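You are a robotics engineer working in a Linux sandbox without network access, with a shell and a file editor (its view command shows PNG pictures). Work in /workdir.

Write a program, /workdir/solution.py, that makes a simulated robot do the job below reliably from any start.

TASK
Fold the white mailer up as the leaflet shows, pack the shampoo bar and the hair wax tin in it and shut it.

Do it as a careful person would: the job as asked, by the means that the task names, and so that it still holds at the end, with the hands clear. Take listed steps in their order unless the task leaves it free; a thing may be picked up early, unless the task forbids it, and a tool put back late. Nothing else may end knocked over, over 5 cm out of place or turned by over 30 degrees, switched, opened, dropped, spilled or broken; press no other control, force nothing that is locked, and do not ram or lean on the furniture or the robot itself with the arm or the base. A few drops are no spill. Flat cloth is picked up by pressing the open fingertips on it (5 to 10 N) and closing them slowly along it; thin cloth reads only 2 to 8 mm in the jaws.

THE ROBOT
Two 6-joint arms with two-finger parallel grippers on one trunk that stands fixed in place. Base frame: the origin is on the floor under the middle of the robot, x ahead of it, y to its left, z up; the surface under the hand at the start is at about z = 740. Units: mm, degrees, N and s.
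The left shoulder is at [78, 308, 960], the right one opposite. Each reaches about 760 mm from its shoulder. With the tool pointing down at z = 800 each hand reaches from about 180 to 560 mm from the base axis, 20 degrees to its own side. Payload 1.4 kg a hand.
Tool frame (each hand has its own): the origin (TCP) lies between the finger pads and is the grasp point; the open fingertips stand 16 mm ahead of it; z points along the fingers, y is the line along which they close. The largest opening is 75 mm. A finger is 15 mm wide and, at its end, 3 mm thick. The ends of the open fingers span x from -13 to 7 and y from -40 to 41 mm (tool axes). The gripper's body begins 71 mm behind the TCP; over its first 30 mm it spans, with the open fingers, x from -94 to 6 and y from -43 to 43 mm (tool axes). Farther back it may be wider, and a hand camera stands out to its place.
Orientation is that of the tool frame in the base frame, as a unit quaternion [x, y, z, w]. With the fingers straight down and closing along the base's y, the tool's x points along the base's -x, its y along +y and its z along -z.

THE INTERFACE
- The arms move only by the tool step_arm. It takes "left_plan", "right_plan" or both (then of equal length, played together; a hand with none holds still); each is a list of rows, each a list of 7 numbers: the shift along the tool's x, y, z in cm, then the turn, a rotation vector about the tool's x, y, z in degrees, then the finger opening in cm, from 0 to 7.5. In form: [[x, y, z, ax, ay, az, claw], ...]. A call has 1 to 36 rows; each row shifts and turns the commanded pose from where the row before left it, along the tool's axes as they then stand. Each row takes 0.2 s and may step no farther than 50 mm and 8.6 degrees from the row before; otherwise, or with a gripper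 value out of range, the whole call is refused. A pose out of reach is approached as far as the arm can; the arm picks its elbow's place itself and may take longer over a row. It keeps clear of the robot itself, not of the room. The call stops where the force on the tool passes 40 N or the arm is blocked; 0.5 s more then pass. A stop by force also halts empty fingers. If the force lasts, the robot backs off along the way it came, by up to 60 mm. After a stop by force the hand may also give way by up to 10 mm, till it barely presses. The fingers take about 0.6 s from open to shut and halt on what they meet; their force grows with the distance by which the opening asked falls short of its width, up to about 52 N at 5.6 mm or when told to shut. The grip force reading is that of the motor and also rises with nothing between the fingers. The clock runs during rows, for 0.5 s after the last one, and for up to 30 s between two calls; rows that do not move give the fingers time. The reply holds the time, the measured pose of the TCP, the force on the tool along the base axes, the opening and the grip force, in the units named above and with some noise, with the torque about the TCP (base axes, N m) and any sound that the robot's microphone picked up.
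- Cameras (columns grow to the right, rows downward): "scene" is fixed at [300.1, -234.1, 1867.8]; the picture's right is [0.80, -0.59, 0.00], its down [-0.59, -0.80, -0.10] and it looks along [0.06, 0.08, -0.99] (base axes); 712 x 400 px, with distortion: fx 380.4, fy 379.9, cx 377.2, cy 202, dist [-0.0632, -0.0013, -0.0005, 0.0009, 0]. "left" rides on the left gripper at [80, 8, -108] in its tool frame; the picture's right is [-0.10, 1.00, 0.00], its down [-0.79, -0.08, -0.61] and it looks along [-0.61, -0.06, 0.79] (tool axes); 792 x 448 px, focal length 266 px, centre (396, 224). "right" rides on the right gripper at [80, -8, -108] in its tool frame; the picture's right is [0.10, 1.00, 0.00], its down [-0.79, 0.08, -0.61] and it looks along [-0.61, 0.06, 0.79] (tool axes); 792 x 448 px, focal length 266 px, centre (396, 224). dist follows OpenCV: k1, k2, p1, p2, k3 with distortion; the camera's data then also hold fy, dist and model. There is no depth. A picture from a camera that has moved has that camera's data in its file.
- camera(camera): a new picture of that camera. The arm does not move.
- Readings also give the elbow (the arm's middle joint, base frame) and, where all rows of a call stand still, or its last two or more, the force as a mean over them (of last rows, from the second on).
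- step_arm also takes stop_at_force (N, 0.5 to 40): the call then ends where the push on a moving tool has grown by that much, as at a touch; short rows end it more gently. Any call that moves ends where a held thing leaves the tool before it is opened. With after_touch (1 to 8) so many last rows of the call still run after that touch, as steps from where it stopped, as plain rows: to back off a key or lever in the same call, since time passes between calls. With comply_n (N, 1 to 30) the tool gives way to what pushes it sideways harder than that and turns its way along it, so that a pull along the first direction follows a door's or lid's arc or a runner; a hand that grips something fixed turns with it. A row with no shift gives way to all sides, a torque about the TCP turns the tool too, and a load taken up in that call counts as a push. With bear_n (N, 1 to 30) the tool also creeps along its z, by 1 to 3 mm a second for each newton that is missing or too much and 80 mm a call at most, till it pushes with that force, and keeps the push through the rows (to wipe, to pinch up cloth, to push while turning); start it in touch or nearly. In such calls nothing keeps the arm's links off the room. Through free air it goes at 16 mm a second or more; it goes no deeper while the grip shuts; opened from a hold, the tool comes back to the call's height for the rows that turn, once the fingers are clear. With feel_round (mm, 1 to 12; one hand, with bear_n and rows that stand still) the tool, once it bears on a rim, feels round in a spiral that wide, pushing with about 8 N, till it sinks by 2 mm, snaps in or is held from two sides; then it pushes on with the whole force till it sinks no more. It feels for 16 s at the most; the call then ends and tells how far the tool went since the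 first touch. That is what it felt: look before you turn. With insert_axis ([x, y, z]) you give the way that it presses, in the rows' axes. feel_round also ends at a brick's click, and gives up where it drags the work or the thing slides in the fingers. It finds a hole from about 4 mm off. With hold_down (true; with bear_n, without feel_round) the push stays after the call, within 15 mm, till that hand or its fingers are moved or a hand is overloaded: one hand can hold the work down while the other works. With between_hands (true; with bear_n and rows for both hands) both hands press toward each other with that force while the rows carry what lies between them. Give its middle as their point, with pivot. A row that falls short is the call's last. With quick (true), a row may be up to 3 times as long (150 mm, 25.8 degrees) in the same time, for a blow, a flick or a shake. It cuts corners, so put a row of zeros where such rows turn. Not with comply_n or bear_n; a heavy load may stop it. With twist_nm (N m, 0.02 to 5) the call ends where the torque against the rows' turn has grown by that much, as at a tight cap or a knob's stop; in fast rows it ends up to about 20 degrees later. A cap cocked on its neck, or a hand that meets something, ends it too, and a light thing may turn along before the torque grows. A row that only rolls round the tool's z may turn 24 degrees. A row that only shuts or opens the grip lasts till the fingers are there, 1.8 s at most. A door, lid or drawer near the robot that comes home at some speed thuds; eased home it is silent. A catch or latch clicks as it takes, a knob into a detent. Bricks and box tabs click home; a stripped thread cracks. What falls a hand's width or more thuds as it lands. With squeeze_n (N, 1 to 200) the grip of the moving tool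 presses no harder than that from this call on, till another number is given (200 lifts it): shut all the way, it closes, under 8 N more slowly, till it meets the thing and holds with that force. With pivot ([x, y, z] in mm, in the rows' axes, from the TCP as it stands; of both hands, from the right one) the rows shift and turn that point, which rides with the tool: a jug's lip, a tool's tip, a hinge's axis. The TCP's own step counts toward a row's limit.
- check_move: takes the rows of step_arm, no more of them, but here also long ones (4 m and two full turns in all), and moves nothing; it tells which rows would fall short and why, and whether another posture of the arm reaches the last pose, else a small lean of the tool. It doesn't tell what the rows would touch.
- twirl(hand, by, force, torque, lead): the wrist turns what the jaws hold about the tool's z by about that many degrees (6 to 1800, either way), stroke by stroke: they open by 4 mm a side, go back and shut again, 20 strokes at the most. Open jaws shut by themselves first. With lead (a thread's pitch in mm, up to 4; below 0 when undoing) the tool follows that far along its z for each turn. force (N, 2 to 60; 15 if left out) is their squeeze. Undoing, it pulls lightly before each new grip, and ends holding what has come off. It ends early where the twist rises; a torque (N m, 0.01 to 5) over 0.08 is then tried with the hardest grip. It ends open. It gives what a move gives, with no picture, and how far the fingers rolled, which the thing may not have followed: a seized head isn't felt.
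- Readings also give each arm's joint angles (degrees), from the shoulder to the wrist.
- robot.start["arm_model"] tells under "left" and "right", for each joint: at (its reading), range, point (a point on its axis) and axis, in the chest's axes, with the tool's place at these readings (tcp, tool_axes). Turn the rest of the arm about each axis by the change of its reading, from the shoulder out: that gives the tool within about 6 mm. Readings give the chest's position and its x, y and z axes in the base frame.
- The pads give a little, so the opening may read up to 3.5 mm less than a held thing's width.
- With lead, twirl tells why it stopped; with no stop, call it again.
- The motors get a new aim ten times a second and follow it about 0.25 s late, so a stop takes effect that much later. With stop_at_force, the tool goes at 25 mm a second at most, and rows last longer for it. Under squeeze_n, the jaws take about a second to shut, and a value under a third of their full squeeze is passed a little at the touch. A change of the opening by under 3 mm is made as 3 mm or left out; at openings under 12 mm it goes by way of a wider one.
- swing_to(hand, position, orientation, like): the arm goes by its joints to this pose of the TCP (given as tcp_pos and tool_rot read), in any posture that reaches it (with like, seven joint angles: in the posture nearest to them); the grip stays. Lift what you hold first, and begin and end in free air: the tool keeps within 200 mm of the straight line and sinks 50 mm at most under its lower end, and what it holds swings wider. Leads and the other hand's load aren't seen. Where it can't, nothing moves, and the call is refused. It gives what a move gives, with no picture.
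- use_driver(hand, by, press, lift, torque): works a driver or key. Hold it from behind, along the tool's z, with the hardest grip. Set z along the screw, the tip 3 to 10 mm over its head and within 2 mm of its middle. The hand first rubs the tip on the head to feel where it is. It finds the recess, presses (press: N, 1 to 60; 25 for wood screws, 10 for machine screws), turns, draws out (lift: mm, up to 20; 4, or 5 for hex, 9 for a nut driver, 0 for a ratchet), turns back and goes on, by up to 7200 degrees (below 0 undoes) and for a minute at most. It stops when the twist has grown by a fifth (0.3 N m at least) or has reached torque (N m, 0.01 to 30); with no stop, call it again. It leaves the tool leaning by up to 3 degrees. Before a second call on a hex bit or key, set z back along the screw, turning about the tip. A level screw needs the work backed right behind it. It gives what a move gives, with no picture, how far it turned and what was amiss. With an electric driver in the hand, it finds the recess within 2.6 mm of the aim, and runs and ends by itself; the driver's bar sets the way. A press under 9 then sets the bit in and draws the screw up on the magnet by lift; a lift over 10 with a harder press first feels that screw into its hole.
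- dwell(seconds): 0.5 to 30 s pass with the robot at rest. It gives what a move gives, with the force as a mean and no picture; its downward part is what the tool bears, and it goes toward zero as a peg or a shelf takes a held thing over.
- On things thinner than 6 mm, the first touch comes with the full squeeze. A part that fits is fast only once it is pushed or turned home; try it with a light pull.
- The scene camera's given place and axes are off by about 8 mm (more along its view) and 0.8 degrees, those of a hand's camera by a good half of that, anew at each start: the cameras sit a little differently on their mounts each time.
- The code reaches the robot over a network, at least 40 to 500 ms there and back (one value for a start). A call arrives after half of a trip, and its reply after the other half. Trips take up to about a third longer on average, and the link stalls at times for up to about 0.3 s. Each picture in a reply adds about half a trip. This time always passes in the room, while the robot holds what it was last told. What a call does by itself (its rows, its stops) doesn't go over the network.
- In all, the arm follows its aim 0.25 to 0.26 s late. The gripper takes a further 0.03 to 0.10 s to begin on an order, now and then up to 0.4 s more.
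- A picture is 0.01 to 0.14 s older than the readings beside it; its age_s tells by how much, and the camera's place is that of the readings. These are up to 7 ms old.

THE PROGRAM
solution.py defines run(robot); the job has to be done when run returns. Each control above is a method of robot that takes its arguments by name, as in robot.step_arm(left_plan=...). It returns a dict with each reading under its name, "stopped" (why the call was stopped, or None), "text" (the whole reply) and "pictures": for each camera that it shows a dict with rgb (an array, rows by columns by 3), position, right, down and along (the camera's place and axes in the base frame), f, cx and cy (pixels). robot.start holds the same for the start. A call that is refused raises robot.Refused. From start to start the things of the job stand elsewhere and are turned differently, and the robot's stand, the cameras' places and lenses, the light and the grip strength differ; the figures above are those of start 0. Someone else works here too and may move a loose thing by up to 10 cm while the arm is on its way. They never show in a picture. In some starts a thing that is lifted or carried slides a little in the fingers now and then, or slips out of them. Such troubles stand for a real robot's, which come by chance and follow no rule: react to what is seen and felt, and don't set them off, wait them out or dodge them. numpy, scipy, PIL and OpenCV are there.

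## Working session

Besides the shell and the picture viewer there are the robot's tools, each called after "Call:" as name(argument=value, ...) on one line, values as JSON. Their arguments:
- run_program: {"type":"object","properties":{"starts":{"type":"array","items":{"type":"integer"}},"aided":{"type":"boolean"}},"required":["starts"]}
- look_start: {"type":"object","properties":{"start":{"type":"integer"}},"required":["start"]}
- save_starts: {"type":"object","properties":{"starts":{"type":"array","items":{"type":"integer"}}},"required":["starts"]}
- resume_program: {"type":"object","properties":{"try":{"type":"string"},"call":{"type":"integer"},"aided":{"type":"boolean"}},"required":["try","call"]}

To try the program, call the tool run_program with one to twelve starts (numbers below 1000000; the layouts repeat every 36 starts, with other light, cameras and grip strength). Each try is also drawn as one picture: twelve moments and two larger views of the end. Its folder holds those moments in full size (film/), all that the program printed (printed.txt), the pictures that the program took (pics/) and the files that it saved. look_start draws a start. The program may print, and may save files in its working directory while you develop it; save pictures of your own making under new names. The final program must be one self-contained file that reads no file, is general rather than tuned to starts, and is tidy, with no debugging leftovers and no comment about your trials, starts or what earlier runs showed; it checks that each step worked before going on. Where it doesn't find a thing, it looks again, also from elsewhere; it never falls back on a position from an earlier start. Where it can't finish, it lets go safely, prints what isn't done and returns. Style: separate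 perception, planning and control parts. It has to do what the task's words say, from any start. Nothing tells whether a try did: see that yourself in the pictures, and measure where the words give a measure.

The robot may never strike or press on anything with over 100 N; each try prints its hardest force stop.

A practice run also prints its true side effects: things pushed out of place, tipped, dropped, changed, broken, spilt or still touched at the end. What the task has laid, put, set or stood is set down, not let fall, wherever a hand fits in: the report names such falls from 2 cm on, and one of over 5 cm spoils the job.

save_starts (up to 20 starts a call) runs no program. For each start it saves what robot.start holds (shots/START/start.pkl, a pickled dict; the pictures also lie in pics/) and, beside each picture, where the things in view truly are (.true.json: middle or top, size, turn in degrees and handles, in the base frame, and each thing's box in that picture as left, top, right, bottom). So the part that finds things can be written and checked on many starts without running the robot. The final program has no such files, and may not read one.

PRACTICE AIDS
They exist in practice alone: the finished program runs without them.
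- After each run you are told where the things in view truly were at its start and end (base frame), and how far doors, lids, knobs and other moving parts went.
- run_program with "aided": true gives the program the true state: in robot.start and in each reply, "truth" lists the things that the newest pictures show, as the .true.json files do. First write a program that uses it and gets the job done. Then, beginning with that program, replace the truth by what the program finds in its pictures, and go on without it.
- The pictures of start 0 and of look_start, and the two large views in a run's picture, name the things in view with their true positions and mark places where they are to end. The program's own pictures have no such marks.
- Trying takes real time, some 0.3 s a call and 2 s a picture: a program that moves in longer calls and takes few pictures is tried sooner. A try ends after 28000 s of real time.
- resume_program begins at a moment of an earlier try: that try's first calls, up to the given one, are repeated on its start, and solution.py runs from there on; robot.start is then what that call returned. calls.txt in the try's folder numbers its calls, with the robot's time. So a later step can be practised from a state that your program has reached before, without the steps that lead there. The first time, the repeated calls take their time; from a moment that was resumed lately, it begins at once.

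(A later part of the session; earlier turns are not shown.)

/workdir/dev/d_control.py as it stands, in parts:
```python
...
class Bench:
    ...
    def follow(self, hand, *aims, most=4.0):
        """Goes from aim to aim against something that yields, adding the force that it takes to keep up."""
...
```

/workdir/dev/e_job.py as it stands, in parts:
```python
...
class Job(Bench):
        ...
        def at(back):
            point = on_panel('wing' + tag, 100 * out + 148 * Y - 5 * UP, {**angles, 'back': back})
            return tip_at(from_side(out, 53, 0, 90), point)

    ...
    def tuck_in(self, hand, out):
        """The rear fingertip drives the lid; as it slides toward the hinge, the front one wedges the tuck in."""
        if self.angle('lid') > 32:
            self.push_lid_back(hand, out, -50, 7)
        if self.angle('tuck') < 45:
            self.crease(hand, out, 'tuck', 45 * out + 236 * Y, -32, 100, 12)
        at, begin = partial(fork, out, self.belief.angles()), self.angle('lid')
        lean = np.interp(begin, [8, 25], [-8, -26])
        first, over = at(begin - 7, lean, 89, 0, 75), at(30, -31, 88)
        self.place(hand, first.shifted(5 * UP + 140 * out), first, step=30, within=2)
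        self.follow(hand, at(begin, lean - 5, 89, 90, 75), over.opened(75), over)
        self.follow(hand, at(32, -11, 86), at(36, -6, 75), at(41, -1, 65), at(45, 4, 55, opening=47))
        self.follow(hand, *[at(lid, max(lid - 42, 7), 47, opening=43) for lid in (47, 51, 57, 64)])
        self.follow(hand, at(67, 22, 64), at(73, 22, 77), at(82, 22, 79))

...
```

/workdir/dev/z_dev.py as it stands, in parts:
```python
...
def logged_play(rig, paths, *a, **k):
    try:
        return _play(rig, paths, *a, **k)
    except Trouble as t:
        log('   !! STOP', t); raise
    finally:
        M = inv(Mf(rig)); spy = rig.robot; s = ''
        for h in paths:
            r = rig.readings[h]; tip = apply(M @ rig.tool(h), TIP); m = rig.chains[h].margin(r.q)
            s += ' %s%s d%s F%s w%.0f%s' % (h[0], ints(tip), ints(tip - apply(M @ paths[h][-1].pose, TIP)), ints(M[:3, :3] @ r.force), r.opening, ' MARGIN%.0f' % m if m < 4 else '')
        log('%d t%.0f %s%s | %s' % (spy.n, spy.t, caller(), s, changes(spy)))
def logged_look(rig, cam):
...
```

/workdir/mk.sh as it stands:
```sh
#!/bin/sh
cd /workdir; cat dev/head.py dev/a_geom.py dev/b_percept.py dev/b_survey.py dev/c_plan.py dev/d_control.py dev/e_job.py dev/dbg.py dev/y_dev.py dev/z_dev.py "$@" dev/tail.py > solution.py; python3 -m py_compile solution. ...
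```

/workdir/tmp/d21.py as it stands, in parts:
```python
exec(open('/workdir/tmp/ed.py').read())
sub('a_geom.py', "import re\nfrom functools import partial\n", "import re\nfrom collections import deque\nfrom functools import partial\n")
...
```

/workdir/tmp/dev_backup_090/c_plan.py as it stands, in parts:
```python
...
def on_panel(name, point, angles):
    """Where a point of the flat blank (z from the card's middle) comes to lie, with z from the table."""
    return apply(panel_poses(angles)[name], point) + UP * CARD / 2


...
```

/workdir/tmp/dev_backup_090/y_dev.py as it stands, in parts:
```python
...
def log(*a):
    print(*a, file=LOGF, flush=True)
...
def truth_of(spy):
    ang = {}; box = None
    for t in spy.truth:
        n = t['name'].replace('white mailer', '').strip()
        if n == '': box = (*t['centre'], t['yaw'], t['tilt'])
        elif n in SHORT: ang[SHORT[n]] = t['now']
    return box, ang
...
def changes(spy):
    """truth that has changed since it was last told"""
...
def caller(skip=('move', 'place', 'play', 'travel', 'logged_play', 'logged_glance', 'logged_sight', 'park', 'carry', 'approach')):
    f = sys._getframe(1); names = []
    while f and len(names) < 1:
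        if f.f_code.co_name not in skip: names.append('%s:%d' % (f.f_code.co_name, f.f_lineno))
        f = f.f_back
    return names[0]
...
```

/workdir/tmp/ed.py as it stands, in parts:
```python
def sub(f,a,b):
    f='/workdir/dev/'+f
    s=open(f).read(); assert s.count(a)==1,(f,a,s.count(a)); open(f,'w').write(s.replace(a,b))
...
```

```bash
cd /workdir && for s in 192 193 195; do echo "--- $s"; sed -n '/==== .* shut the lid/,$p' runs/093_start$s/log.txt | cut -c1-150 | head -48; done
```

```text
--- 192
==== 519 t905 shut the lid
520 t908 press_wall:1947 r[79 10 73] d[-0 2 1] F[1 -2 2] w0 | 
  G 521-521 press_wall:1947 r 0.85/177 0.1s B[417 -3 -91] err[-0.2 -1.4 -0.2] topR=90/94 innerR=90/85 topL=90/94 innerL=90/85 | 
522 t910 press_wall:1947 r[80 10 73] d[0 2 1] F[0 -0 2] w0 | 
523 t910 press_wall:1947 r[80 7 71] d[1 -1 -1] F[-1 1 -1] w0 | 
524 t911 press_wall:1947 r[80 7 71] d[0 -1 -1] F[1 -0 -2] w0 | 
525 t915 press_wall:1948 r[85 -3 55] d[5 -11 -9] F[1 -0 23] w0 | 
  G 526-527 shut_lid:2088 ls 0.86/371 0.2s B[417 -4 -91] err[-0.3 -2.7 -0.5] topR=90/94 innerR=90/85 topL=90/94 innerL=90/85 | 
528 t920 tuck_in:2079 l[31 28 159] d[1 -2 1] F[-2 -4 0] w75 | 
529 t921 tuck_in:2079 l[30 31 158] d[-0 2 1] F[-1 -3 -1] w75 | 
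530 t922 follow:1443 l[30 16 161] d[-0 -3 -1] F[-1 -3 -1] w75 | lid=3
531 t924 follow:1443 l[32 -11 158] d[2 3 4] F[-1 -3 2] w75 | lid=22
532 t925 follow:1443 l[32 -13 156] d[2 1 2] F[-1 -3 2] w75 | lid=25
533 t926 follow:1443 l[30 -12 151] d[0 1 -2] F[-0 -3 2] w53 | lid=30
534 t928 follow:1443 l[30 -19 142] d[0 1 -1] F[1 5 1] w50 | tuck=63 lid=33
535 t929 follow:1443 l[31 -20 132] d[1 -2 4] F[0 3 4] w50 | tuck=72 lid=36
536 t930 follow:1443 l[31 -20 131] d[1 -1 3] F[-0 -1 3] w50 | 
537 t932 follow:1443 l[29 -17 115] d[-0 -0 0] F[0 0 3] w51 | tuck=89 lid=43 wingL=88
538 t934 follow:1443 l[29 -18 104] d[-0 -7 2] F[-1 1 5] w46 | tuck=97 lid=50
539 t935 follow:1443 l[29 -18 103] d[-1 -6 0] F[-4 -6 6] w46 | 
540 t936 follow:1443 l[29 -17 102] d[-1 -5 -0] F[-1 -2 4] w46 | 
541 t937 follow:1443 l[30 -19 92] d[0 -14 -2] F[-1 -2 7] w43 | tuck=107 lid=60
542 t939 follow:1443 l[29 -18 91] d[-1 -13 -4] F[-2 -3 6] w43 | 
543 t940 follow:1443 l[29 -17 90] d[-1 -12 -5] F[-3 -5 6] w43 | lid=63
544 t941 follow:1443 l[29 -17 87] d[-1 -10 -5] F[-1 -2 5] w43 | lid=67
545 t942 follow:1443 l[29 -17 87] d[-1 -10 -5] F[-0 -3 4] w43 | 
546 t942 follow:1443 l[29 -17 87] d[-1 -10 -5] F[-2 -5 4] w43 | 
547 t944 follow:1443 l[29 -19 79] d[-1 -9 -6] F[-0 -2 5] w43 | bar[418 -36 753 1 0] lid=73
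548 t945 follow:1443 l[29 -19 79] d[-1 -9 -6] F[-1 -3 3] w43 | 
549 t946 follow:1443 l[29 -19 79] d[-1 -9 -6] F[-0 -3 4] w43 | 
550 t947 follow:1443 l[28 -20 71] d[-1 -8 -7] F[3 1 -0] w43 | lid=80
551 t948 follow:1443 l[28 -20 71] d[-2 -8 -7] F[1 -3 2] w43 | 
552 t949 follow:1443 l[28 -20 71] d[-2 -7 -7] F[2 -3 0] w43 | 
553 t951 follow:1443 l[25 -40 71] d[-5 -7 -10] F[0 1 1] w50 | tuck=98
554 t952 follow:1443 l[25 -40 71] d[-5 -7 -9] F[0 -1 -0] w50 | 
555 t952 follow:1443 l[26 -40 72] d[-4 -8 -9] F[-0 0 0] w50 | 
556 t954 follow:1443 l[30 -47 78] d[1 1 0] F[1 2 -1] w50 | 
557 t955 follow:1443 l[32 -47 71] d[2 5 5] F[-1 1 2] w50 | 
558 t956 follow:1443 l[32 -47 71] d[2 5 4] F[0 0 2] w50 | 
559 t957 follow:1443 l[32 -47 71] d[2 4 4] F[-1 -0 2] w50 | 
560 t958 shut_lid:2094 l[28 -54 53] d[-2 -1 -3] F[-1 1 2] w50 | tuck=88 lid=92
561 t960 shut_lid:2096 l[27 -55 51] d[-3 -2 -5] F[0 1 6] w50 | 
563 t970 let_go:1416 l[31 -52 69] d[1 1 1] F[0 -1 -3] w50 | 
564 t972 let_go:1417 l[-25 -68 109] d[1 1 1] F[2 2 -1] w75 | 
565 t976 let_go:1416 r[79 8 77] d[-1 -1 1] F[1 -1 -5] w0 | 
566 t978 let_go:1417 r[108 -28 117] d[-1 -1 0] F[-1 5 -1] w0 | 
567 t982 shut_lid:2103 l[-340 -98 179] d[1 -2 -1] F[-1 -3 1] w75 r[338 -79 179] d[-1 -1 -1] F[-1 -2 -2] w75 | 
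DONE 981.5 B[418 -5 -91] topR=90/94 topL=90/94 innerR=90/85 innerL=90/85 lid=95/92
--- 193
==== 498 t976 shut the lid
499 t981 press_wall:1947 r[81 10 71] d[2 2 -1] F[2 -5 1] w4 | 
  G 500-500 press_wall:1947 r 0.88/172 0.1s B[412 1 -89] err[-3.6 -6.7 0.1] topR=90/94 innerR=90/85 topL=90/94 | 
501 t983 press_wall:1947 r[79 7 71] d[-1 -1 -1] F[1 1 -2] w0 | 
502 t986 press_wall:1948 r[83 -3 56] d[4 -11 -8] F[2 -1 24] w0 | 
  G 503-504 shut_lid:2088 ls 0.89/298 0.2s B[412 2 -89] err[-4.2 -5.6 -0.2] topR=90/94 innerR=90/85 topL=90/94 innerL=90/85 | 
505 t992 tuck_in:2079 l[28 33 156] d[-2 1 -1] F[-2 -3 0] w75 | 
506 t994 tuck_in:2079 l[30 33 156] d[1 1 -1] F[1 3 1] w75 | 
507 t995 follow:1443 l[30 18 161] d[0 -3 -1] F[-4 -9 -2] w75 | lid=1
508 t996 follow:1443 l[29 20 160] d[-1 -2 -2] F[-2 -7 -0] w75 | 
509 t998 follow:1443 l[32 -11 159] d[2 3 6] F[-0 -1 2] w75 | lid=23 back=91
510 t1000 follow:1443 l[32 -11 158] d[2 3 4] F[0 1 2] w75 | 
511 t1001 follow:1443 l[31 -12 157] d[1 2 3] F[1 -0 2] w75 | 
512 t1002 follow:1443 l[30 -15 152] d[-0 -1 -2] F[-4 -8 0] w50 | lid=32
513 t1004 follow:1443 l[29 -20 140] d[-1 -1 -2] F[-0 3 1] w50 | tuck=61
514 t1005 follow:1443 l[31 -21 131] d[1 -2 3] F[-0 3 2] w50 | tuck=71 lid=37
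515 t1007 follow:1443 l[31 -20 130] d[1 -2 1] F[0 2 3] w50 | 
516 t1008 follow:1443 l[30 -18 115] d[-0 -1 0] F[-1 -0 1] w50 | tuck=87 lid=43
517 t1010 follow:1443 l[29 -17 105] d[-1 -6 2] F[-1 -1 6] w46 | tuck=97 lid=50
518 t1011 follow:1443 l[29 -16 102] d[-1 -5 -0] F[-2 -3 5] w46 | tuck=100
519 t1012 follow:1443 l[29 -16 101] d[-1 -4 -2] F[-2 -2 5] w46 | 
520 t1014 follow:1443 l[30 -19 93] d[-0 -14 -2] F[-2 -1 7] w43 | tuck=106 lid=60
521 t1015 follow:1443 l[29 -18 91] d[-1 -13 -4] F[-2 -3 7] w43 | lid=63
522 t1016 follow:1443 l[29 -18 91] d[-1 -12 -4] F[-2 -5 6] w43 | 
523 t1017 follow:1443 l[29 -18 87] d[-1 -11 -4] F[-0 -2 4] w43 | lid=67
524 t1019 follow:1443 l[29 -18 87] d[-1 -11 -5] F[-3 -5 4] w43 | 
525 t1020 follow:1443 l[29 -18 87] d[-1 -11 -5] F[-1 -2 5] w43 | 
526 t1021 follow:1443 l[29 -20 79] d[-1 -10 -6] F[-0 -1 4] w43 | lid=73
527 t1022 follow:1443 l[29 -20 79] d[-1 -10 -7] F[1 -3 2] w43 | back=89
528 t1024 follow:1443 l[29 -20 79] d[-1 -10 -7] F[-0 -4 2] w43 | 
529 t1025 follow:1443 l[28 -21 70] d[-1 -9 -8] F[0 -4 3] w43 | lid=80 wingL=89
530 t1026 follow:1443 l[28 -21 70] d[-2 -9 -7] F[0 -5 2] w43 | 
531 t1027 follow:1443 l[28 -21 70] d[-1 -9 -8] F[1 -4 2] w43 | 
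532 t1030 follow:1443 l[24 -41 70] d[-6 -9 -10] F[1 1 0] w50 | tuck=97 wingR=89
533 t1031 follow:1443 l[24 -41 70] d[-6 -9 -10] F[-1 -1 0] w50 | 
534 t1032 follow:1443 l[25 -40 72] d[-5 -8 -9] F[-0 1 -0] w50 | 
535 t1034 follow:1443 l[32 -45 79] d[2 3 1] F[0 2 -0] w50 | 
536 t1035 follow:1443 l[32 -47 70] d[2 5 3] F[-1 1 2] w50 | 
537 t1036 follow:1443 l[32 -47 70] d[2 4 3] F[-0 0 2] w50 | 
538 t1038 follow:1443 l[32 -48 69] d[2 4 3] F[0 2 2] w50 | 
539 t1039 shut_lid:2094 l[26 -53 53] d[-3 -1 -2] F[-1 -2 1] w50 | tuck=88 lid=92
540 t1040 shut_lid:2096 l[27 -56 52] d[-3 -3 -4] F[-1 -0 4] w50 | 
542 t1051 let_go:1416 l[30 -52 68] d[-0 0 1] F[-0 -0 -2] w50 | 
543 t1054 let_go:1417 l[-24 -70 107] d[1 -1 0] F[2 1 -1] w75 | 
544 t1058 let_go:1416 r[79 8 77] d[-2 -1 1] F[0 0 -2] w0 | 
545 t1060 let_go:1417 r[108 -26 118] d[-1 1 2] F[-1 2 -0] w0 | 
546 t1063 shut_lid:2103 l[-341 -78 181] d[-2 -1 1] F[1 -3 1] w75 r[339 -89 180] d[-2 -2 -0] F[-1 -4 -3] w75 | 
DONE 1063.2 B[413 2 -89] topL=90/94 topR=90/94 innerL=90/85 innerR=90/85
--- 195
==== 538 t1096 shut the lid
539 t1101 press_wall:1947 r[79 11 72] d[-1 3 -0] F[2 -5 2] w2 | 
  G 540-540 press_wall:1947 r 0.84/174 0.1s B[413 3 -90] err[-11.3 -2.4 0.2] topR=90/94 innerR=90/85 topL=90/94 | 
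541 t1103 press_wall:1947 r[79 9 71] d[-0 1 -1] F[0 0 0] w0 | 
542 t1107 press_wall:1948 r[83 -3 54] d[3 -11 -10] F[1 -1 22] w0 | 
  G 543-544 shut_lid:2088 ls 0.89/290 0.2s B[413 3 -90] err[-11.1 -2.5 0.0] topR=90/94 innerR=90/85 topL=90/94 | 
545 t1113 tuck_in:2079 l[29 30 157] d[-0 -2 -0] F[-2 -3 -1] w75 | 
546 t1114 follow:1443 l[30 19 162] d[0 -3 -0] F[-1 -2 -1] w75 | lid=-0
547 t1117 follow:1443 l[32 -12 158] d[2 2 4] F[-0 -3 2] w75 | lid=22 back=91
548 t1118 follow:1443 l[32 -13 157] d[2 1 3] F[-1 -2 2] w75 | 
549 t1119 follow:1443 l[32 -13 155] d[2 1 1] F[-0 -0 2] w75 | 
550 t1120 follow:1443 l[30 -14 151] d[-0 -0 -3] F[-2 -4 2] w52 | lid=31
551 t1122 follow:1443 l[30 -21 141] d[0 -2 -2] F[1 6 2] w52 | tuck=60
552 t1124 follow:1443 l[30 -21 130] d[1 -2 2] F[-1 -1 0] w52 | tuck=72 lid=36
553 t1126 follow:1443 l[29 -17 115] d[-1 0 0] F[0 1 3] w49 | tuck=92 lid=41
554 t1128 follow:1443 l[29 -16 102] d[-1 -5 -1] F[-0 0 4] w46 | tuck=103 lid=50
555 t1130 follow:1443 l[29 -16 102] d[-1 -5 -1] F[-2 -3 4] w46 | 
556 t1131 follow:1443 l[29 -16 101] d[-1 -4 -1] F[-3 -3 5] w46 | 
557 t1132 follow:1443 l[29 -20 93] d[-1 -15 -2] F[-2 -2 7] w42 | tuck=106 lid=60
558 t1134 follow:1443 l[28 -19 90] d[-2 -14 -5] F[-4 -5 7] w42 | lid=64
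559 t1135 follow:1443 l[28 -18 89] d[-2 -13 -6] F[-3 -3 8] w42 | 
560 t1136 follow:1443 l[28 -19 85] d[-2 -12 -6] F[-1 -2 6] w42 | tuck=103 lid=69 back=88
561 t1137 follow:1443 l[28 -19 84] d[-2 -12 -7] F[-1 -2 6] w42 | 
562 t1138 follow:1443 l[27 -19 84] d[-3 -12 -8] F[-1 -2 7] w42 | 
563 t1140 follow:1443 l[27 -21 77] d[-2 -11 -9] F[-1 -1 3] w42 | lid=76
564 t1141 follow:1443 l[27 -21 76] d[-2 -11 -9] F[-1 -4 4] w42 | 
565 t1142 follow:1443 l[27 -21 76] d[-3 -11 -9] F[-1 -3 2] w42 | 
566 t1144 follow:1443 l[27 -22 68] d[-3 -9 -10] F[0 -3 3] w42 | lid=84
567 t1145 follow:1443 l[27 -21 68] d[-3 -9 -10] F[-1 -2 3] w42 | 
568 t1146 follow:1443 l[27 -21 68] d[-3 -9 -10] F[-0 -3 3] w42 | 
569 t1149 follow:1443 l[24 -29 75] d[-5 4 -6] F[1 4 0] w51 | tuck=96 lid=81
570 t1150 follow:1443 l[25 -29 75] d[-5 3 -5] F[0 4 0] w51 | 
571 t1151 follow:1443 l[28 -46 71] d[-2 -13 -9] F[-0 -2 0] w51 | 
572 t1153 follow:1443 l[30 -53 73] d[0 -6 -5] F[1 2 -0] w51 | 
573 t1154 follow:1443 l[30 -52 74] d[0 -5 -4] F[2 2 -0] w51 | 
574 t1155 follow:1443 l[30 -49 76] d[-0 -2 -2] F[1 1 -1] w51 | 
575 t1157 follow:1443 l[31 -49 70] d[1 3 3] F[-0 1 2] w51 | 
576 t1158 follow:1443 l[31 -48 69] d[2 3 3] F[-0 0 2] w51 | 
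577 t1159 follow:1443 l[32 -49 69] d[2 3 3] F[0 1 1] w51 | 
578 t1161 shut_lid:2094 l[28 -53 52] d[-2 -0 -3] F[-0 -2 7] w51 | tuck=88 lid=92 back=91
579 t1162 shut_lid:2096 l[28 -54 50] d[-2 -2 -5] F[-2 -1 8] w51 | 
581 t1174 let_go:1416 l[30 -52 66] d[0 0 -1] F[-1 0 -1] w51 | 
582 t1176 let_go:1417 l[-25 -68 106] d[-0 1 -1] F[2 1 -2] w75 | 
583 t1180 let_go:1416 r[80 7 75] d[1 -2 -1] F[1 -3 -2] w0 | 
584 t1182 let_go:1417 r[110 -29 117] d[0 -2 1] F[-2 6 -0] w0 | 
585 t1186 shut_lid:2103 l[-336 -83 179] d[1 -0 -1] F[2 -3 -2] w75 r[342 -84 179] d[-1 -1 -1] F[-2 -0 -0] w75 | 
DONE 1185.7 B[414 2 -90] topL=90/94 topR=90/94 innerL=90/86 innerR=90/85
topL=94 topR=94 outerL=90 innerL=86 outerR=90 wingL=89 innerR=85 wingR=89 lid=92 front=89 back=91
```

```bash
cd /workdir && cat > tmp/d22.py <<'EOF'
exec(open('/workdir/tmp/ed.py').read())
sub('z_dev.py', "        log('%d t%.0f %s%s | %s' % (spy.n, spy.t, caller(), s, changes(spy)))",
"""        if caller().startswith('follow'):
            spy.known.update(truth_of(spy)[1]); A = {'back': 91, 'front': 90, **spy.known}; e = on_panel('tuck', [0, 265.7, 0], A); f = on_panel('front', [0, -112, 0], A)
            s += ' L%.0f T%.0f b%.0f end[%.1f %.1f]' % (A.get('lid', 0), A.get('tuck', 0), A['back'], e[1] - f[1] - 3, e[2] - f[2])
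        log('%d t%.0f %s%s | %s' % (spy.n, spy.t, caller(), s, changes(spy)))""")
sub('e_job.py', """at(41, -1, 65), at(45, 4, 55, opening=47))
        self.follow(hand, *[at(lid, max(lid - 42, 7), 47, opening=43) for lid in (47, 51, 57, 64)])
""", """at(40, -1, 65), at(42, 3, 56, opening=47))
        self.follow(hand, *[at(lid, max(lid - 42, 5), 52, opening=40) for lid in (43, 48, 53)])
        self.follow(hand, at(58, 16, 48, opening=44), at(64, 22, 48, opening=44))
""")
EOF
python3 tmp/d22.py && ./mk.sh && echo '{"troubles": 0, "resume": {"192": ["093_start192", 519], "193": ["093_start193", 498], "195": ["093_start195", 538]}}' > tmp/plan.json; ls runs/093_start192 | head -20; ls -d runs/*_start* | tail -60 | head -5; sed -n 1,3p runs/093_start192/calls.txt; ls runs | grep -v "^[0-9]*_start[0-9]*$" | tail
```

```text
calls.txt
ck_0.pkl
ck_124.pkl
ck_164.pkl
ck_19.pkl
ck_204.pkl
ck_216.pkl
ck_291.pkl
ck_312.pkl
ck_37.pkl
ck_381.pkl
ck_407.pkl
ck_439.pkl
ck_485.pkl
ck_519.pkl
ck_59.pkl
film
film.png
g_006.pkl
g_008.pkl
runs/088_start140
runs/088_start141
runs/088_start145
runs/088_start146
runs/088_start147
1 2.0 s step_arm
2 2.1 s camera
3 2.2 s camera
```

Call:
resume_program(try="093_start192", call=519, aided=true)

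```text
start 192: the program ran to its end; ended at 982 s after 52 calls; force stops 0; side effects: none; picture: runs/094_start192/film.png
truly, at the start (base frame, mm): white mailer middle [477.0, -18.0, 741.0], turned -53.0 degrees; shampoo bar middle [516.0, 260.0, 750.0], turned 57.0 degrees; white mailer inside top [480.0, -16.0, 743.0], turned -53.0 degrees; hair wax tin middle [473.0, -325.0, 749.0], turned 128.0 degrees; white mailer left inner wall middle [368.0, 126.0, 741.0], turned to -0.0 degrees (shut 90.0, open 0.0); white mailer left wall top middle [388.0, 100.0, 741.0], turned to -0.0 degrees (shut 90.0, open 0.0); white mailer left outer wall middle [408.0, 73.0, 741.0], turned to -0.0 degrees (shut 90.0, open 0.0); white mailer left front ear middle [351.0, 15.0, 741.0], turned to -0.0 degrees (shut 90.0, open 0.0); white mailer front wall middle [412.0, -67.0, 741.0], turned to 0.0 degrees (shut 90.0, open 0.0); white mailer left back ear middle [479.0, 112.0, 741.0], turned to 0.0 degrees (shut 90.0, open 0.0); white mailer right front ear middle [474.0, -148.0, 741.0], turned to -0.0 degrees (shut 90.0, open 0.0); white mailer left lid wing middle [550.0, 155.0, 741.0], turned to 0.0 degrees (shut 90.0, open 0.0); white mailer back wall middle [542.0, 32.0, 741.0], turned to -0.0 degrees (shut 90.0, open 0.0); white mailer right outer wall middle [546.0, -109.0, 741.0], turned to -0.0 degrees (shut 90.0, open 0.0); white mailer right wall top middle [566.0, -136.0, 741.0], turned to -0.0 degrees (shut 90.0, open 0.0); white mailer lid middle [606.0, 80.0, 741.0], turned to -0.0 degrees (shut 90.0, open 0.0)
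truly, at the end (base frame, mm): white mailer right wall top middle [416.0, -81.0, 802.0], turned to 94.0 degrees (shut 90.0, open 0.0); white mailer left wall top middle [420.0, 80.0, 802.0], turned to 93.9 degrees (shut 90.0, open 0.0); white mailer right outer wall middle [416.0, -84.0, 772.0], turned to 89.6 degrees (shut 90.0, open 0.0); white mailer left outer wall middle [420.0, 83.0, 772.0], turned to 89.6 degrees (shut 90.0, open 0.0); white mailer right inner wall middle [416.0, -77.0, 772.0], turned to 85.4 degrees (shut 90.0, open 0.0); white mailer right lid wing middle [418.0, -73.0, 778.0], turned to 89.0 degrees (shut 90.0, open 0.0); white mailer left inner wall middle [420.0, 76.0, 772.0], turned to 85.4 degrees (shut 90.0, open 0.0); white mailer left lid wing middle [421.0, 72.0, 778.0], turned to 89.0 degrees (shut 90.0, open 0.0); white mailer lid middle [418.0, -1.0, 800.0], turned to 91.5 degrees (shut 90.0, open 0.0); white mailer front wall middle [366.0, 1.0, 772.0], turned to 89.3 degrees (shut 90.0, open 0.0); white mailer back wall middle [469.0, -2.0, 772.0], turned to 91.1 degrees (shut 90.0, open 0.0)
truly, parts that move: white mailer left inner wall turns from 90 (shut) to 0 (open) degrees: -0 at the start, -0 to 113.4 on the way, 85.4 at the end; white mailer left wall top turns from 90 (shut) to 0 (open) degrees: -0 at the start, -0 to 97.6 on the way, 93.9 at the end; white mailer left outer wall turns from 90 (shut) to 0 (open) degrees: -0 at the start, -0 to 90.5 on the way, 89.6 at the end; white mailer left front ear turns from 90 (shut) to 0 (open) degrees: -0 at the start, -11.3 to 165.4 on the way, 89.4 at the end; white mailer front wall turns from 90 (shut) to 0 (open) degrees: 0 at the start, 0 to 140.3 on the way, 89.3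 at the end; white mailer left back ear turns from 90 (shut) to 0 (open) degrees: 0 at the start, -21.8 to 161.2 on the way, 89.4 at the end; white mailer right front ear turns from 90 (shut) to 0 (open) degrees: -0 at the start, -11.3 to 162.3 on the way, 89.9 at the end; white mailer left lid wing turns from 90 (shut) to 0 (open) degrees: 0 at the start, 0 to 144.7 on the way, 89 at the end
```

```bash
cd /workdir && cut -c1-170 runs/094_start192/log.txt | sed -n '/follow/,$p' | head -44
```

```text
528 t920 follow:1440 l[30 17 162] d[0 -2 -0] F[2 9 1] w75 L3 T54 b90 end[51.0 129.5] | lid=3
529 t922 follow:1440 l[32 -12 159] d[2 2 5] F[-1 -3 1] w75 L23 T54 b91 end[5.4 102.3] | lid=23
530 t924 follow:1440 l[32 -12 157] d[2 1 3] F[0 -0 2] w75 L24 T54 b91 end[3.8 100.8] | 
531 t924 follow:1440 l[32 -13 156] d[2 1 2] F[-0 -1 1] w75 L24 T54 b91 end[2.6 99.7] | 
532 t926 follow:1440 l[30 -13 152] d[-0 1 -2] F[-2 -7 0] w50 L31 T54 b91 end[-7.6 88.7] | lid=31
533 t927 follow:1440 l[30 -20 142] d[-0 -1 -0] F[1 6 1] w50 L33 T61 b91 end[-10.8 77.7] | tuck=61
534 t928 follow:1440 l[30 -19 131] d[1 -1 3] F[0 2 2] w50 L36 T73 b91 end[-11.6 61.4] | tuck=73 lid=36
535 t930 follow:1440 l[30 -16 115] d[-0 0 0] F[0 1 2] w50 L41 T93 b91 end[-6.3 36.0] | tuck=93 lid=41
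536 t932 follow:1440 l[30 -17 105] d[-0 -6 -0] F[0 -1 3] w47 L48 T100 b91 end[-3.8 19.5] | tuck=100 lid=48 wingL=88
537 t933 follow:1440 l[29 -16 104] d[-1 -6 -1] F[-2 -4 4] w47 L48 T100 b91 end[-3.9 18.6] | 
538 t934 follow:1440 l[29 -16 103] d[-1 -5 -2] F[-2 -2 4] w47 L49 T101 b91 end[-3.3 17.8] | 
539 t935 follow:1440 l[30 -15 102] d[-0 -10 0] F[-1 -0 7] w40 L50 T114 b91 end[7.2 10.9] | tuck=114
540 t936 follow:1440 l[29 -13 101] d[-1 -9 -0] F[-2 -4 8] w40 L51 T114 b91 end[7.2 10.2] | lid=51
541 t937 follow:1440 l[29 -13 101] d[-1 -8 -1] F[-4 -5 7] w40 L52 T114 b90 end[8.3 9.3] | 
542 t938 follow:1440 l[30 -12 97] d[-0 -5 -1] F[-1 2 5] w40 L55 T117 b90 end[11.0 4.4] | tuck=117 lid=55
543 t939 follow:1440 l[29 -12 97] d[-1 -4 -1] F[-2 -3 5] w40 L55 T117 b90 end[11.0 4.4] | 
544 t940 follow:1440 l[29 -12 97] d[-1 -4 -1] F[-3 -2 6] w40 L55 T117 b90 end[11.0 4.4] | 
545 t941 follow:1440 l[29 -15 91] d[-1 -4 -2] F[-1 -0 4] w40 L60 T117 b90 end[11.4 -3.7] | lid=60
546 t942 follow:1440 l[29 -15 91] d[-1 -4 -2] F[-2 -2 6] w40 L60 T117 b90 end[11.4 -3.7] | 
547 t943 follow:1440 l[29 -15 91] d[-1 -4 -2] F[-1 -2 5] w40 L60 T117 b90 end[11.4 -3.8] | 
548 t944 follow:1440 l[29 -19 83] d[-1 -7 -2] F[0 -0 4] w43 L66 T113 b90 end[8.4 -13.0] | tuck=113 lid=66
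549 t946 follow:1440 l[29 -18 82] d[-1 -7 -2] F[-1 -1 4] w43 L67 T113 b90 end[8.5 -13.7] | 
550 t946 follow:1440 l[29 -18 81] d[-1 -6 -3] F[-2 -3 4] w43 L67 T113 b90 end[8.8 -14.2] | 
551 t948 follow:1440 l[28 -19 74] d[-1 -6 -4] F[-1 -1 5] w43 L73 T113 b89 end[11.1 -23.4] | lid=73
552 t949 follow:1440 l[29 -19 74] d[-1 -5 -4] F[-1 -4 3] w43 L74 T113 b89 end[11.4 -24.1] | 
553 t950 follow:1440 l[28 -19 74] d[-1 -5 -4] F[-2 -5 5] w43 L74 T113 b89 end[11.4 -24.3] | 
554 t951 follow:1440 l[27 -36 75] d[-2 -4 -6] F[2 3 1] w50 L73 T102 b91 end[0.3 -25.8] | tuck=102
555 t952 follow:1440 l[27 -36 75] d[-2 -4 -6] F[2 3 1] w50 L73 T102 b91 end[0.3 -25.8] | 
556 t953 follow:1440 l[27 -37 76] d[-2 -4 -5] F[-0 2 -1] w50 L73 T102 b91 end[0.3 -25.8] | 
557 t954 follow:1440 l[28 -45 78] d[-1 2 -0] F[1 3 -1] w50 L73 T102 b91 end[0.3 -25.8] | 
558 t956 follow:1440 l[30 -47 71] d[-0 5 4] F[-2 1 3] w50 L78 T100 b91 end[0.3 -33.3] | tuck=100 lid=78
559 t957 follow:1440 l[30 -47 70] d[0 5 3] F[-1 2 3] w50 L78 T99 b91 end[0.3 -34.7] | 
560 t958 follow:1440 l[30 -47 69] d[-0 4 2] F[-1 2 4] w50 L79 T99 b91 end[0.3 -35.9] | 
561 t959 shut_lid:2091 l[27 -53 53] d[-3 0 -3] F[-1 2 4] w50 | tuck=88 lid=92
562 t960 shut_lid:2093 l[26 -53 51] d[-3 -1 -5] F[1 1 8] w50 | 
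564 t971 let_go:1413 l[31 -52 69] d[1 1 2] F[2 3 -3] w50 | 
565 t973 let_go:1414 l[-23 -68 109] d[2 1 2] F[2 1 -1] w75 | 
566 t977 let_go:1413 r[80 7 76] d[0 -2 0] F[1 -0 -1] w0 | 
567 t979 let_go:1414 r[109 -28 117] d[-1 -1 0] F[-1 1 -0] w0 | outerL=90
568 t982 shut_lid:2100 l[-341 -99 179] d[1 -3 -1] F[1 -3 -1] w75 r[338 -80 179] d[0 -2 -1] F[-1 -2 -1] w75 | 
DONE 982.1 B[418 -5 -91] topR=90/94 topL=90/94 innerR=90/85 innerL=90/85
topR=94 topL=94 outerR=90 outerL=90 innerR=85 wingR=89 innerL=85 wingL=89 lid=92 front=89 back=91
```

Call:
resume_program(try="093_start193", call=498, aided=true)

```text
start 193: the program ran to its end; ended at 1075 s after 57 calls; force stops 0; side effects: none; picture: runs/095_start193/film.png
truly, at the start (base frame, mm): white mailer middle [433.0, -151.0, 741.0], turned 106.0 degrees; shampoo bar middle [445.0, 366.0, 750.0], turned -110.0 degrees; white mailer inside top [429.0, -152.0, 743.0], turned 106.0 degrees; hair wax tin middle [395.0, -441.0, 749.0], turned 124.0 degrees; white mailer left lid wing middle [304.0, -287.0, 741.0], turned to 0.0 degrees (shut 90.0, open 0.0); white mailer lid middle [277.0, -197.0, 741.0], turned to -0.0 degrees (shut 90.0, open 0.0); white mailer left back ear middle [385.0, -272.0, 741.0], turned to 0.0 degrees (shut 90.0, open 0.0); white mailer back wall middle [354.0, -174.0, 741.0], turned to -0.0 degrees (shut 90.0, open 0.0); white mailer tuck flap middle [204.0, -218.0, 741.0], turned to -0.0 degrees (shut 90.0, open 0.0); white mailer right lid wing middle [250.0, -106.0, 741.0], turned to 0.0 degrees (shut 90.0, open 0.0); white mailer left outer wall middle [465.0, -260.0, 741.0], turned to -0.0 degrees (shut 90.0, open 0.0); white mailer right back ear middle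 [327.0, -75.0, 741.0], turned to 0.0 degrees (shut 90.0, open 0.0); white mailer left wall top middle [475.0, -292.0, 741.0], turned to -0.0 degrees (shut 90.0, open 0.0); white mailer left inner wall middle [484.0, -324.0, 741.0], turned to -0.0 degrees (shut 90.0, open 0.0); white mailer right outer wall middle [401.0, -41.0, 741.0], turned to -0.0 degrees (shut 90.0, open 0.0); white mailer left front ear middle [539.0, -226.0, 741.0], turned to -0.0 degrees (shut 90.0, open 0.0)
truly, at the end (base frame, mm): white mailer left wall top middle [415.0, 88.0, 802.0], turned to 93.9 degrees (shut 90.0, open 0.0); white mailer right wall top middle [419.0, -72.0, 802.0], turned to 94.1 degrees (shut 90.0, open 0.0); white mailer left outer wall middle [415.0, 91.0, 772.0], turned to 89.6 degrees (shut 90.0, open 0.0); white mailer right outer wall middle [419.0, -76.0, 772.0], turned to 89.6 degrees (shut 90.0, open 0.0); white mailer left inner wall middle [415.0, 84.0, 772.0], turned to 85.4 degrees (shut 90.0, open 0.0); white mailer left lid wing middle [416.0, 80.0, 778.0], turned to 89.0 degrees (shut 90.0, open 0.0); white mailer right inner wall middle [419.0, -68.0, 772.0], turned to 85.3 degrees (shut 90.0, open 0.0); white mailer right lid wing middle [420.0, -64.0, 778.0], turned to 89.0 degrees (shut 90.0, open 0.0); white mailer lid middle [417.0, 8.0, 800.0], turned to 91.5 degrees (shut 90.0, open 0.0); white mailer front wall middle [365.0, 7.0, 772.0], turned to 89.3 degrees (shut 90.0, open 0.0)
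truly, parts that move: white mailer left lid wing turns from 90 (shut) to 0 (open) degrees: 0 at the start, -1.6 to 145.7 on the way, 89 at the end; white mailer lid turns from 90 (shut) to 0 (open) degrees: -0 at the start, -22 to 91.5 on the way, 91.5 at the end; white mailer left back ear turns from 90 (shut) to 0 (open) degrees: 0 at the start, -24.4 to 161.1 on the way, 89.4 at the end; white mailer back wall turns from 90 (shut) to 0 (open) degrees: -0 at the start, -0.1 to 145.2 on the way, 91.1 at the end; white mailer tuck flap turns from 90 (shut) to 0 (open) degrees: -0 at the start, -1.2 to 111 on the way, 88.1 at the end; white mailer right lid wing turns from 90 (shut) to 0 (open) degrees: 0 at the start, 0 to 146.5 on the way, 89 at the end; white mailer left outer wall turns from 90 (shut) to 0 (open) degrees: -0 at the start, -0 to 90.4 on the way, 89.6 at the end; white mailer right back ear turns from 90 (shut) to 0 (open) degrees: 0 at the start, -24.4 to 172 on the way, 90.6 at the end
```

Call:
resume_program(try="093_start195", call=538, aided=true)

```text
start 195: the program ran to its end; ended at 1181 s after 46 calls; force stops 0; side effects: none; picture: runs/096_start195/film.png
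truly, at the start (base frame, mm): white mailer middle [325.0, -92.0, 741.0], turned -145.0 degrees; shampoo bar middle [371.0, 112.0, 750.0], turned 48.0 degrees; white mailer inside top [328.0, -96.0, 743.0], turned -145.0 degrees; hair wax tin middle [407.0, -410.0, 749.0], turned -80.0 degrees; white mailer front wall middle [279.0, -25.0, 741.0], turned to 0.0 degrees (shut 90.0, open 0.0); white mailer left front ear middle [364.0, 32.0, 741.0], turned to -0.0 degrees (shut 90.0, open 0.0); white mailer right front ear middle [195.0, -84.0, 741.0], turned to -0.0 degrees (shut 90.0, open 0.0); white mailer left outer wall middle [419.0, -28.0, 741.0], turned to -0.0 degrees (shut 90.0, open 0.0); white mailer left wall top middle [447.0, -9.0, 741.0], turned to -0.0 degrees (shut 90.0, open 0.0); white mailer right outer wall middle [231.0, -157.0, 741.0], turned to -0.0 degrees (shut 90.0, open 0.0); white mailer left inner wall middle [474.0, 10.0, 741.0], turned to -0.0 degrees (shut 90.0, open 0.0); white mailer right lid wing middle [340.0, -280.0, 741.0], turned to 0.0 degrees (shut 90.0, open 0.0); white mailer back wall middle [372.0, -160.0, 741.0], turned to -0.0 degrees (shut 90.0, open 0.0); white mailer right back ear middle [287.0, -217.0, 741.0], turned to 0.0 degrees (shut 90.0, open 0.0); white mailer right wall top middle [204.0, -176.0, 741.0], turned to -0.0 degrees (shut 90.0, open 0.0); white mailer left back ear middle [455.0, -101.0, 741.0], turned to 0.0 degrees (shut 90.0, open 0.0)
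truly, at the end (base frame, mm): white mailer left wall top middle [424.0, 85.0, 802.0], turned to 93.9 degrees (shut 90.0, open 0.0); white mailer right wall top middle [425.0, -75.0, 802.0], turned to 94.1 degrees (shut 90.0, open 0.0); white mailer left outer wall middle [423.0, 89.0, 772.0], turned to 89.6 degrees (shut 90.0, open 0.0); white mailer right outer wall middle [425.0, -78.0, 772.0], turned to 89.6 degrees (shut 90.0, open 0.0); white mailer left inner wall middle [424.0, 81.0, 772.0], turned to 85.4 degrees (shut 90.0, open 0.0); white mailer left lid wing middle [425.0, 77.0, 778.0], turned to 89.0 degrees (shut 90.0, open 0.0); white mailer right inner wall middle [425.0, -71.0, 772.0], turned to 85.2 degrees (shut 90.0, open 0.0); white mailer right lid wing middle [426.0, -67.0, 778.0], turned to 89.3 degrees (shut 90.0, open 0.0); white mailer lid middle [424.0, 5.0, 800.0], turned to 91.5 degrees (shut 90.0, open 0.0); white mailer front wall middle [372.0, 5.0, 772.0], turned to 89.3 degrees (shut 90.0, open 0.0); white mailer back wall middle [475.0, 5.0, 772.0], turned to 91.1 degrees (shut 90.0, open 0.0)
truly, parts that move: white mailer front wall turns from 90 (shut) to 0 (open) degrees: 0 at the start, 0 to 139.4 on the way, 89.3 at the end; white mailer left front ear turns from 90 (shut) to 0 (open) degrees: -0 at the start, -9.5 to 160.2 on the way, 89.4 at the end; white mailer right front ear turns from 90 (shut) to 0 (open) degrees: -0 at the start, -9.5 to 165.9 on the way, 90 at the end; white mailer left outer wall turns from 90 (shut) to 0 (open) degrees: -0 at the start, -0.1 to 90.4 on the way, 89.6 at the end; white mailer left wall top turns from 90 (shut) to 0 (open) degrees: -0 at the start, -0.2 to 96.3 on the way, 93.9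 at the end; white mailer right outer wall turns from 90 (shut) to 0 (open) degrees: -0 at the start, -0 to 90.5 on the way, 89.6 at the end; white mailer left inner wall turns from 90 (shut) to 0 (open) degrees: -0 at the start, -0 to 115.9 on the way, 85.4 at the end; white mailer right lid wing turns from 90 (shut) to 0 (open) degrees: 0 at the start, -0.7 to 150.8 on the way, 89.3 at the end
```

```bash
cd /workdir && for d in runs/095* runs/096*; do echo $d; cut -c1-150 $d/log.txt | grep "follow\|DONE\|TROUBLE\|lid=" | sed -n '7,40p' | awk 'NR%2==1 || /DONE|TROUBLE/'; done
```

```text
runs/095_start193
513 t1004 follow:1440 l[31 -21 131] d[1 -3 3] F[2 7 1] w50 L38 T70 b91 end[-14.5 60.5] | tuck=70 lid=38
515 t1007 follow:1440 l[29 -18 115] d[-1 -2 -0] F[-1 2 3] w50 L43 T86 b91 end[-11.7 36.2] | tuck=86 lid=43
517 t1010 follow:1440 l[29 -16 103] d[-1 -6 -3] F[-1 -2 5] w46 L51 T100 b91 end[-4.9 14.0] | 
520 t1017 follow:1440 r[84 -1 55] d[4 -10 -9] F[2 0 24] w0 L53 T110 b91 end[4.0 8.4] | tuck=110
522 t1020 follow:1440 l[29 -15 99] d[-1 -10 -3] F[-2 -4 8] w40 L56 T108 b90 end[2.9 4.3] | 
524 t1022 follow:1440 l[29 -15 96] d[-1 -7 -2] F[-1 -1 6] w40 L59 T109 b89 end[4.0 -0.0] | lid=59
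526 t1024 follow:1440 l[29 -15 95] d[-1 -7 -3] F[-1 -4 4] w40 L60 T109 b89 end[4.2 -0.9] | 
528 t1027 follow:1440 l[29 -17 88] d[-1 -6 -4] F[-1 -3 4] w40 L65 T109 b89 end[5.4 -9.7] | 
530 t1030 follow:1440 l[29 -21 78] d[-1 -10 -6] F[0 1 5] w43 L73 T103 b89 end[1.5 -22.6] | tuck=103 lid=73
532 t1032 follow:1440 l[28 -21 78] d[-1 -9 -7] F[-1 -6 2] w43 L73 T103 b89 end[1.7 -23.3] | 
534 t1035 follow:1440 l[28 -21 71] d[-2 -8 -7] F[0 -5 4] w43 L79 T104 b89 end[5.3 -32.7] | 
536 t1038 follow:1440 l[23 -27 76] d[-7 5 -5] F[1 5 1] w50 L77 T98 b89 end[1.2 -28.9] | tuck=98
538 t1040 follow:1440 l[24 -28 76] d[-6 4 -5] F[-2 4 -1] w50 L77 T98 b89 end[1.5 -28.8] | 
540 t1043 follow:1440 l[32 -59 74] d[2 -12 -4] F[1 1 2] w50 L79 T98 b91 end[0.9 -35.5] | 
542 t1045 follow:1440 l[32 -49 69] d[2 3 2] F[-0 1 3] w50 L81 T97 b91 end[0.9 -38.0] | 
544 t1048 follow:1440 l[32 -49 69] d[2 3 2] F[2 2 0] w50 L81 T97 b91 end[0.9 -38.1] | 
DONE 1073.4 B[413 1 -89] topL=90/94 topR=90/94 innerL=90/85 innerR=90/85
runs/096_start195
554 t1127 follow:1440 l[28 -15 113] d[-2 1 -2] F[-1 -1 2] w50 L41 T94 b91 end[-5.3 35.4] | tuck=94 lid=41
556 t1130 follow:1440 l[28 -13 102] d[-2 -3 -4] F[-2 -2 4] w47 L47 T108 b91 end[3.1 17.1] | 
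558 t1133 follow:1440 l[29 -12 100] d[-1 -7 -1] F[-1 0 6] w40 L48 T120 b91 end[14.0 12.9] | tuck=120
560 t1136 follow:1440 l[29 -11 100] d[-1 -6 -2] F[-2 -1 6] w40 L49 T120 b91 end[14.2 11.9] | 
562 t1138 follow:1440 l[28 -13 91] d[-2 -2 -2] F[-2 -0 5] w40 L57 T122 b90 end[15.8 0.6] | lid=57
564 t1141 follow:1440 l[28 -16 82] d[-2 -5 -2] F[-2 -1 6] w43 L64 T119 b90 end[13.3 -9.5] | 
566 t1144 follow:1440 l[28 -17 75] d[-2 -3 -3] F[-3 -2 6] w43 L71 T119 b90 end[15.7 -19.1] | lid=71
568 t1146 follow:1440 l[27 -17 74] d[-3 -3 -4] F[-3 -4 6] w43 L72 T119 b90 end[16.0 -20.2] | 
570 t1149 follow:1440 l[28 -33 77] d[-2 -0 -3] F[0 3 1] w50 L69 T104 b91 end[0.3 -19.8] | 
572 t1152 follow:1440 l[29 -45 79] d[-1 2 1] F[1 3 0] w50 L72 T103 b91 end[0.2 -23.7] | 
574 t1155 shut_lid:2091 l[27 -54 52] d[-2 -1 -3] F[-3 -4 6] w50 | tuck=88 lid=92
DONE 1179.9 B[414 3 -90] topL=90/94 topR=90/94 innerL=90/85 innerR=90/85
topL=94 topR=94 outerL=90 outerR=90 innerL=85 wingL=89 innerR=85 wingR=89 lid=92 front=89 back=91
```

```bash
cd /workdir && sed -n '/^51[6-9] \|^52[01] /p' runs/095_start193/log.txt | cut -c1-160; grep -n -A8 "^519 \|^518 " runs/095_start193/texts.txt | cut -c1-420 | head -40
```

```text
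516 t1009 follow:1440 l[29 -17 103] d[-1 -7 -3] F[-0 -0 6] w46 L51 T100 b91 end[-4.8 14.1] | tuck=100 lid=51
517 t1010 follow:1440 l[29 -16 103] d[-1 -6 -3] F[-1 -2 5] w46 L51 T100 b91 end[-4.9 14.0] | 
518 t1011 follow:1440 l[28 -15 101] d[-2 -5 -4] F[-2 -9 5] w46 L52 T101 b91 end[-3.3 12.5] | 
520 t1017 follow:1440 r[84 -1 55] d[4 -10 -9] F[2 0 24] w0 L53 T110 b91 end[4.0 8.4] | tuck=110
521 t1018 follow:1440 l[30 -15 100] d[0 -10 -1] F[1 2 6] w40 L54 T109 b91 end[3.2 6.0] | lid=54
343:518 step_arm {'left_plan': 2} 
344- t: 1011.1
345-left_tcp_pos: [400.7, -15.5, 856.9]
346-left_tool_rot: [0.657, 0.608, -0.286, 0.341]
347-left_force: [-9.3, 1.5, 4.9]
348-left_wrist_torque: [-0.05, -0.01, 0.09]
349-left_gripper_width: 45.8
350-left_grasp_force: 2.1
351-left_joint angles: [32.4, 26.9, 0.0, 111.8, 4.0, 49.3, -47.8]
--
364:519 step_arm {'left_plan': 4} 
365- t: 1013.2
366-left_tcp_pos: [400.8, -18.0, 858.1]
367-left_tool_rot: [0.661, 0.6, -0.287, 0.348]
368-left_force: [-1.4, 0.6, 0.8]
369-left_wrist_torque: [0.02, -0.13, 0.03]
370-left_gripper_width: 39.8
371-left_grasp_force: 2.8
372-left_joint angles: [32.6, 26.8, 0.0, 112.2, 3.0, 49.0, -48.3]
```

```bash
cd /workdir && sed -n '372,392p' runs/095_start193/texts.txt | cut -c1-500; grep -l "blocked" runs/0[89]*/texts.txt | wc -l; ls runs/0[89]*/texts.txt | wc -l; grep -h "stopped" runs/0[89]*/texts.txt | sed 's/[0-9.]\+/N/g' | sort | uniq -c | sort -rn | head
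```

```text
left_joint angles: [32.6, 26.8, 0.0, 112.2, 3.0, 49.0, -48.3]
left_elbow: [176.8, 225.0, 1195.9]
right_tcp_pos: [420.7, -77.9, 815.8]
right_tool_rot: [0.04, 0.934, 0.255, 0.245]
right_force: [-0.4, -1.3, 1.6]
right_wrist_torque: [0.12, -0.06, -0.01]
right_gripper_width: 0.0
right_grasp_force: 25.8
right_joint angles: [23.3, 24.2, 0.0, 126.4, -10.2, 76.7, 32.9]
right_elbow: [178.0, -248.8, 1201.0]
left joints allow a turn about the tool's z of: [70.0, -170.0]
chest position: [0.0, -0.0, 959.8]
chest axes: [[1.0, 0.0, 0.0001], [0.0, 1.0, 0.0], [-0.0001, 0.0, 1.0]]
stopped in row 4 (left hand): the held thing left the tool; the commanded pose is now the measured one
520 step_arm {'right_plan': 15} 
 t: 1017.0
left_tcp_pos: [400.7, -18.0, 858.1]
left_tool_rot: [0.661, 0.6, -0.287, 0.348]
left_force: [-1.3, 0.3, 1.1]
left_wrist_torque: [-0.01, -0.06, -0.09]
left_gripper_width: 39.8
2
53
     48 stopped in row N (left hand): the held thing left the tool; the commanded pose is now the measured one
     25 stopped in row N (right hand): the held thing left the tool; the commanded pose is now the measured one
      4 stopped in row N (left hand): the force on the tool passed its limit at N N (the readings are from after the stop); the commanded pose is now the measured one
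      4 stopped in row N (left hand): the arm was blocked; the commanded pose is now the measured one
      3 stopped in row N (left hand): the arm was blocked (hand on something outside); the commanded pose is now the measured one
      2 stopped in row N (right hand): the force on the tool passed its limit at N N (the readings are from after the stop); the commanded pose is now the measured one
```

```bash
cd /workdir && ./mk.sh && echo '{"troubles": 1, "stop": "raise the back wall"}' > tmp/plan.json
```

```text
(no output)
```

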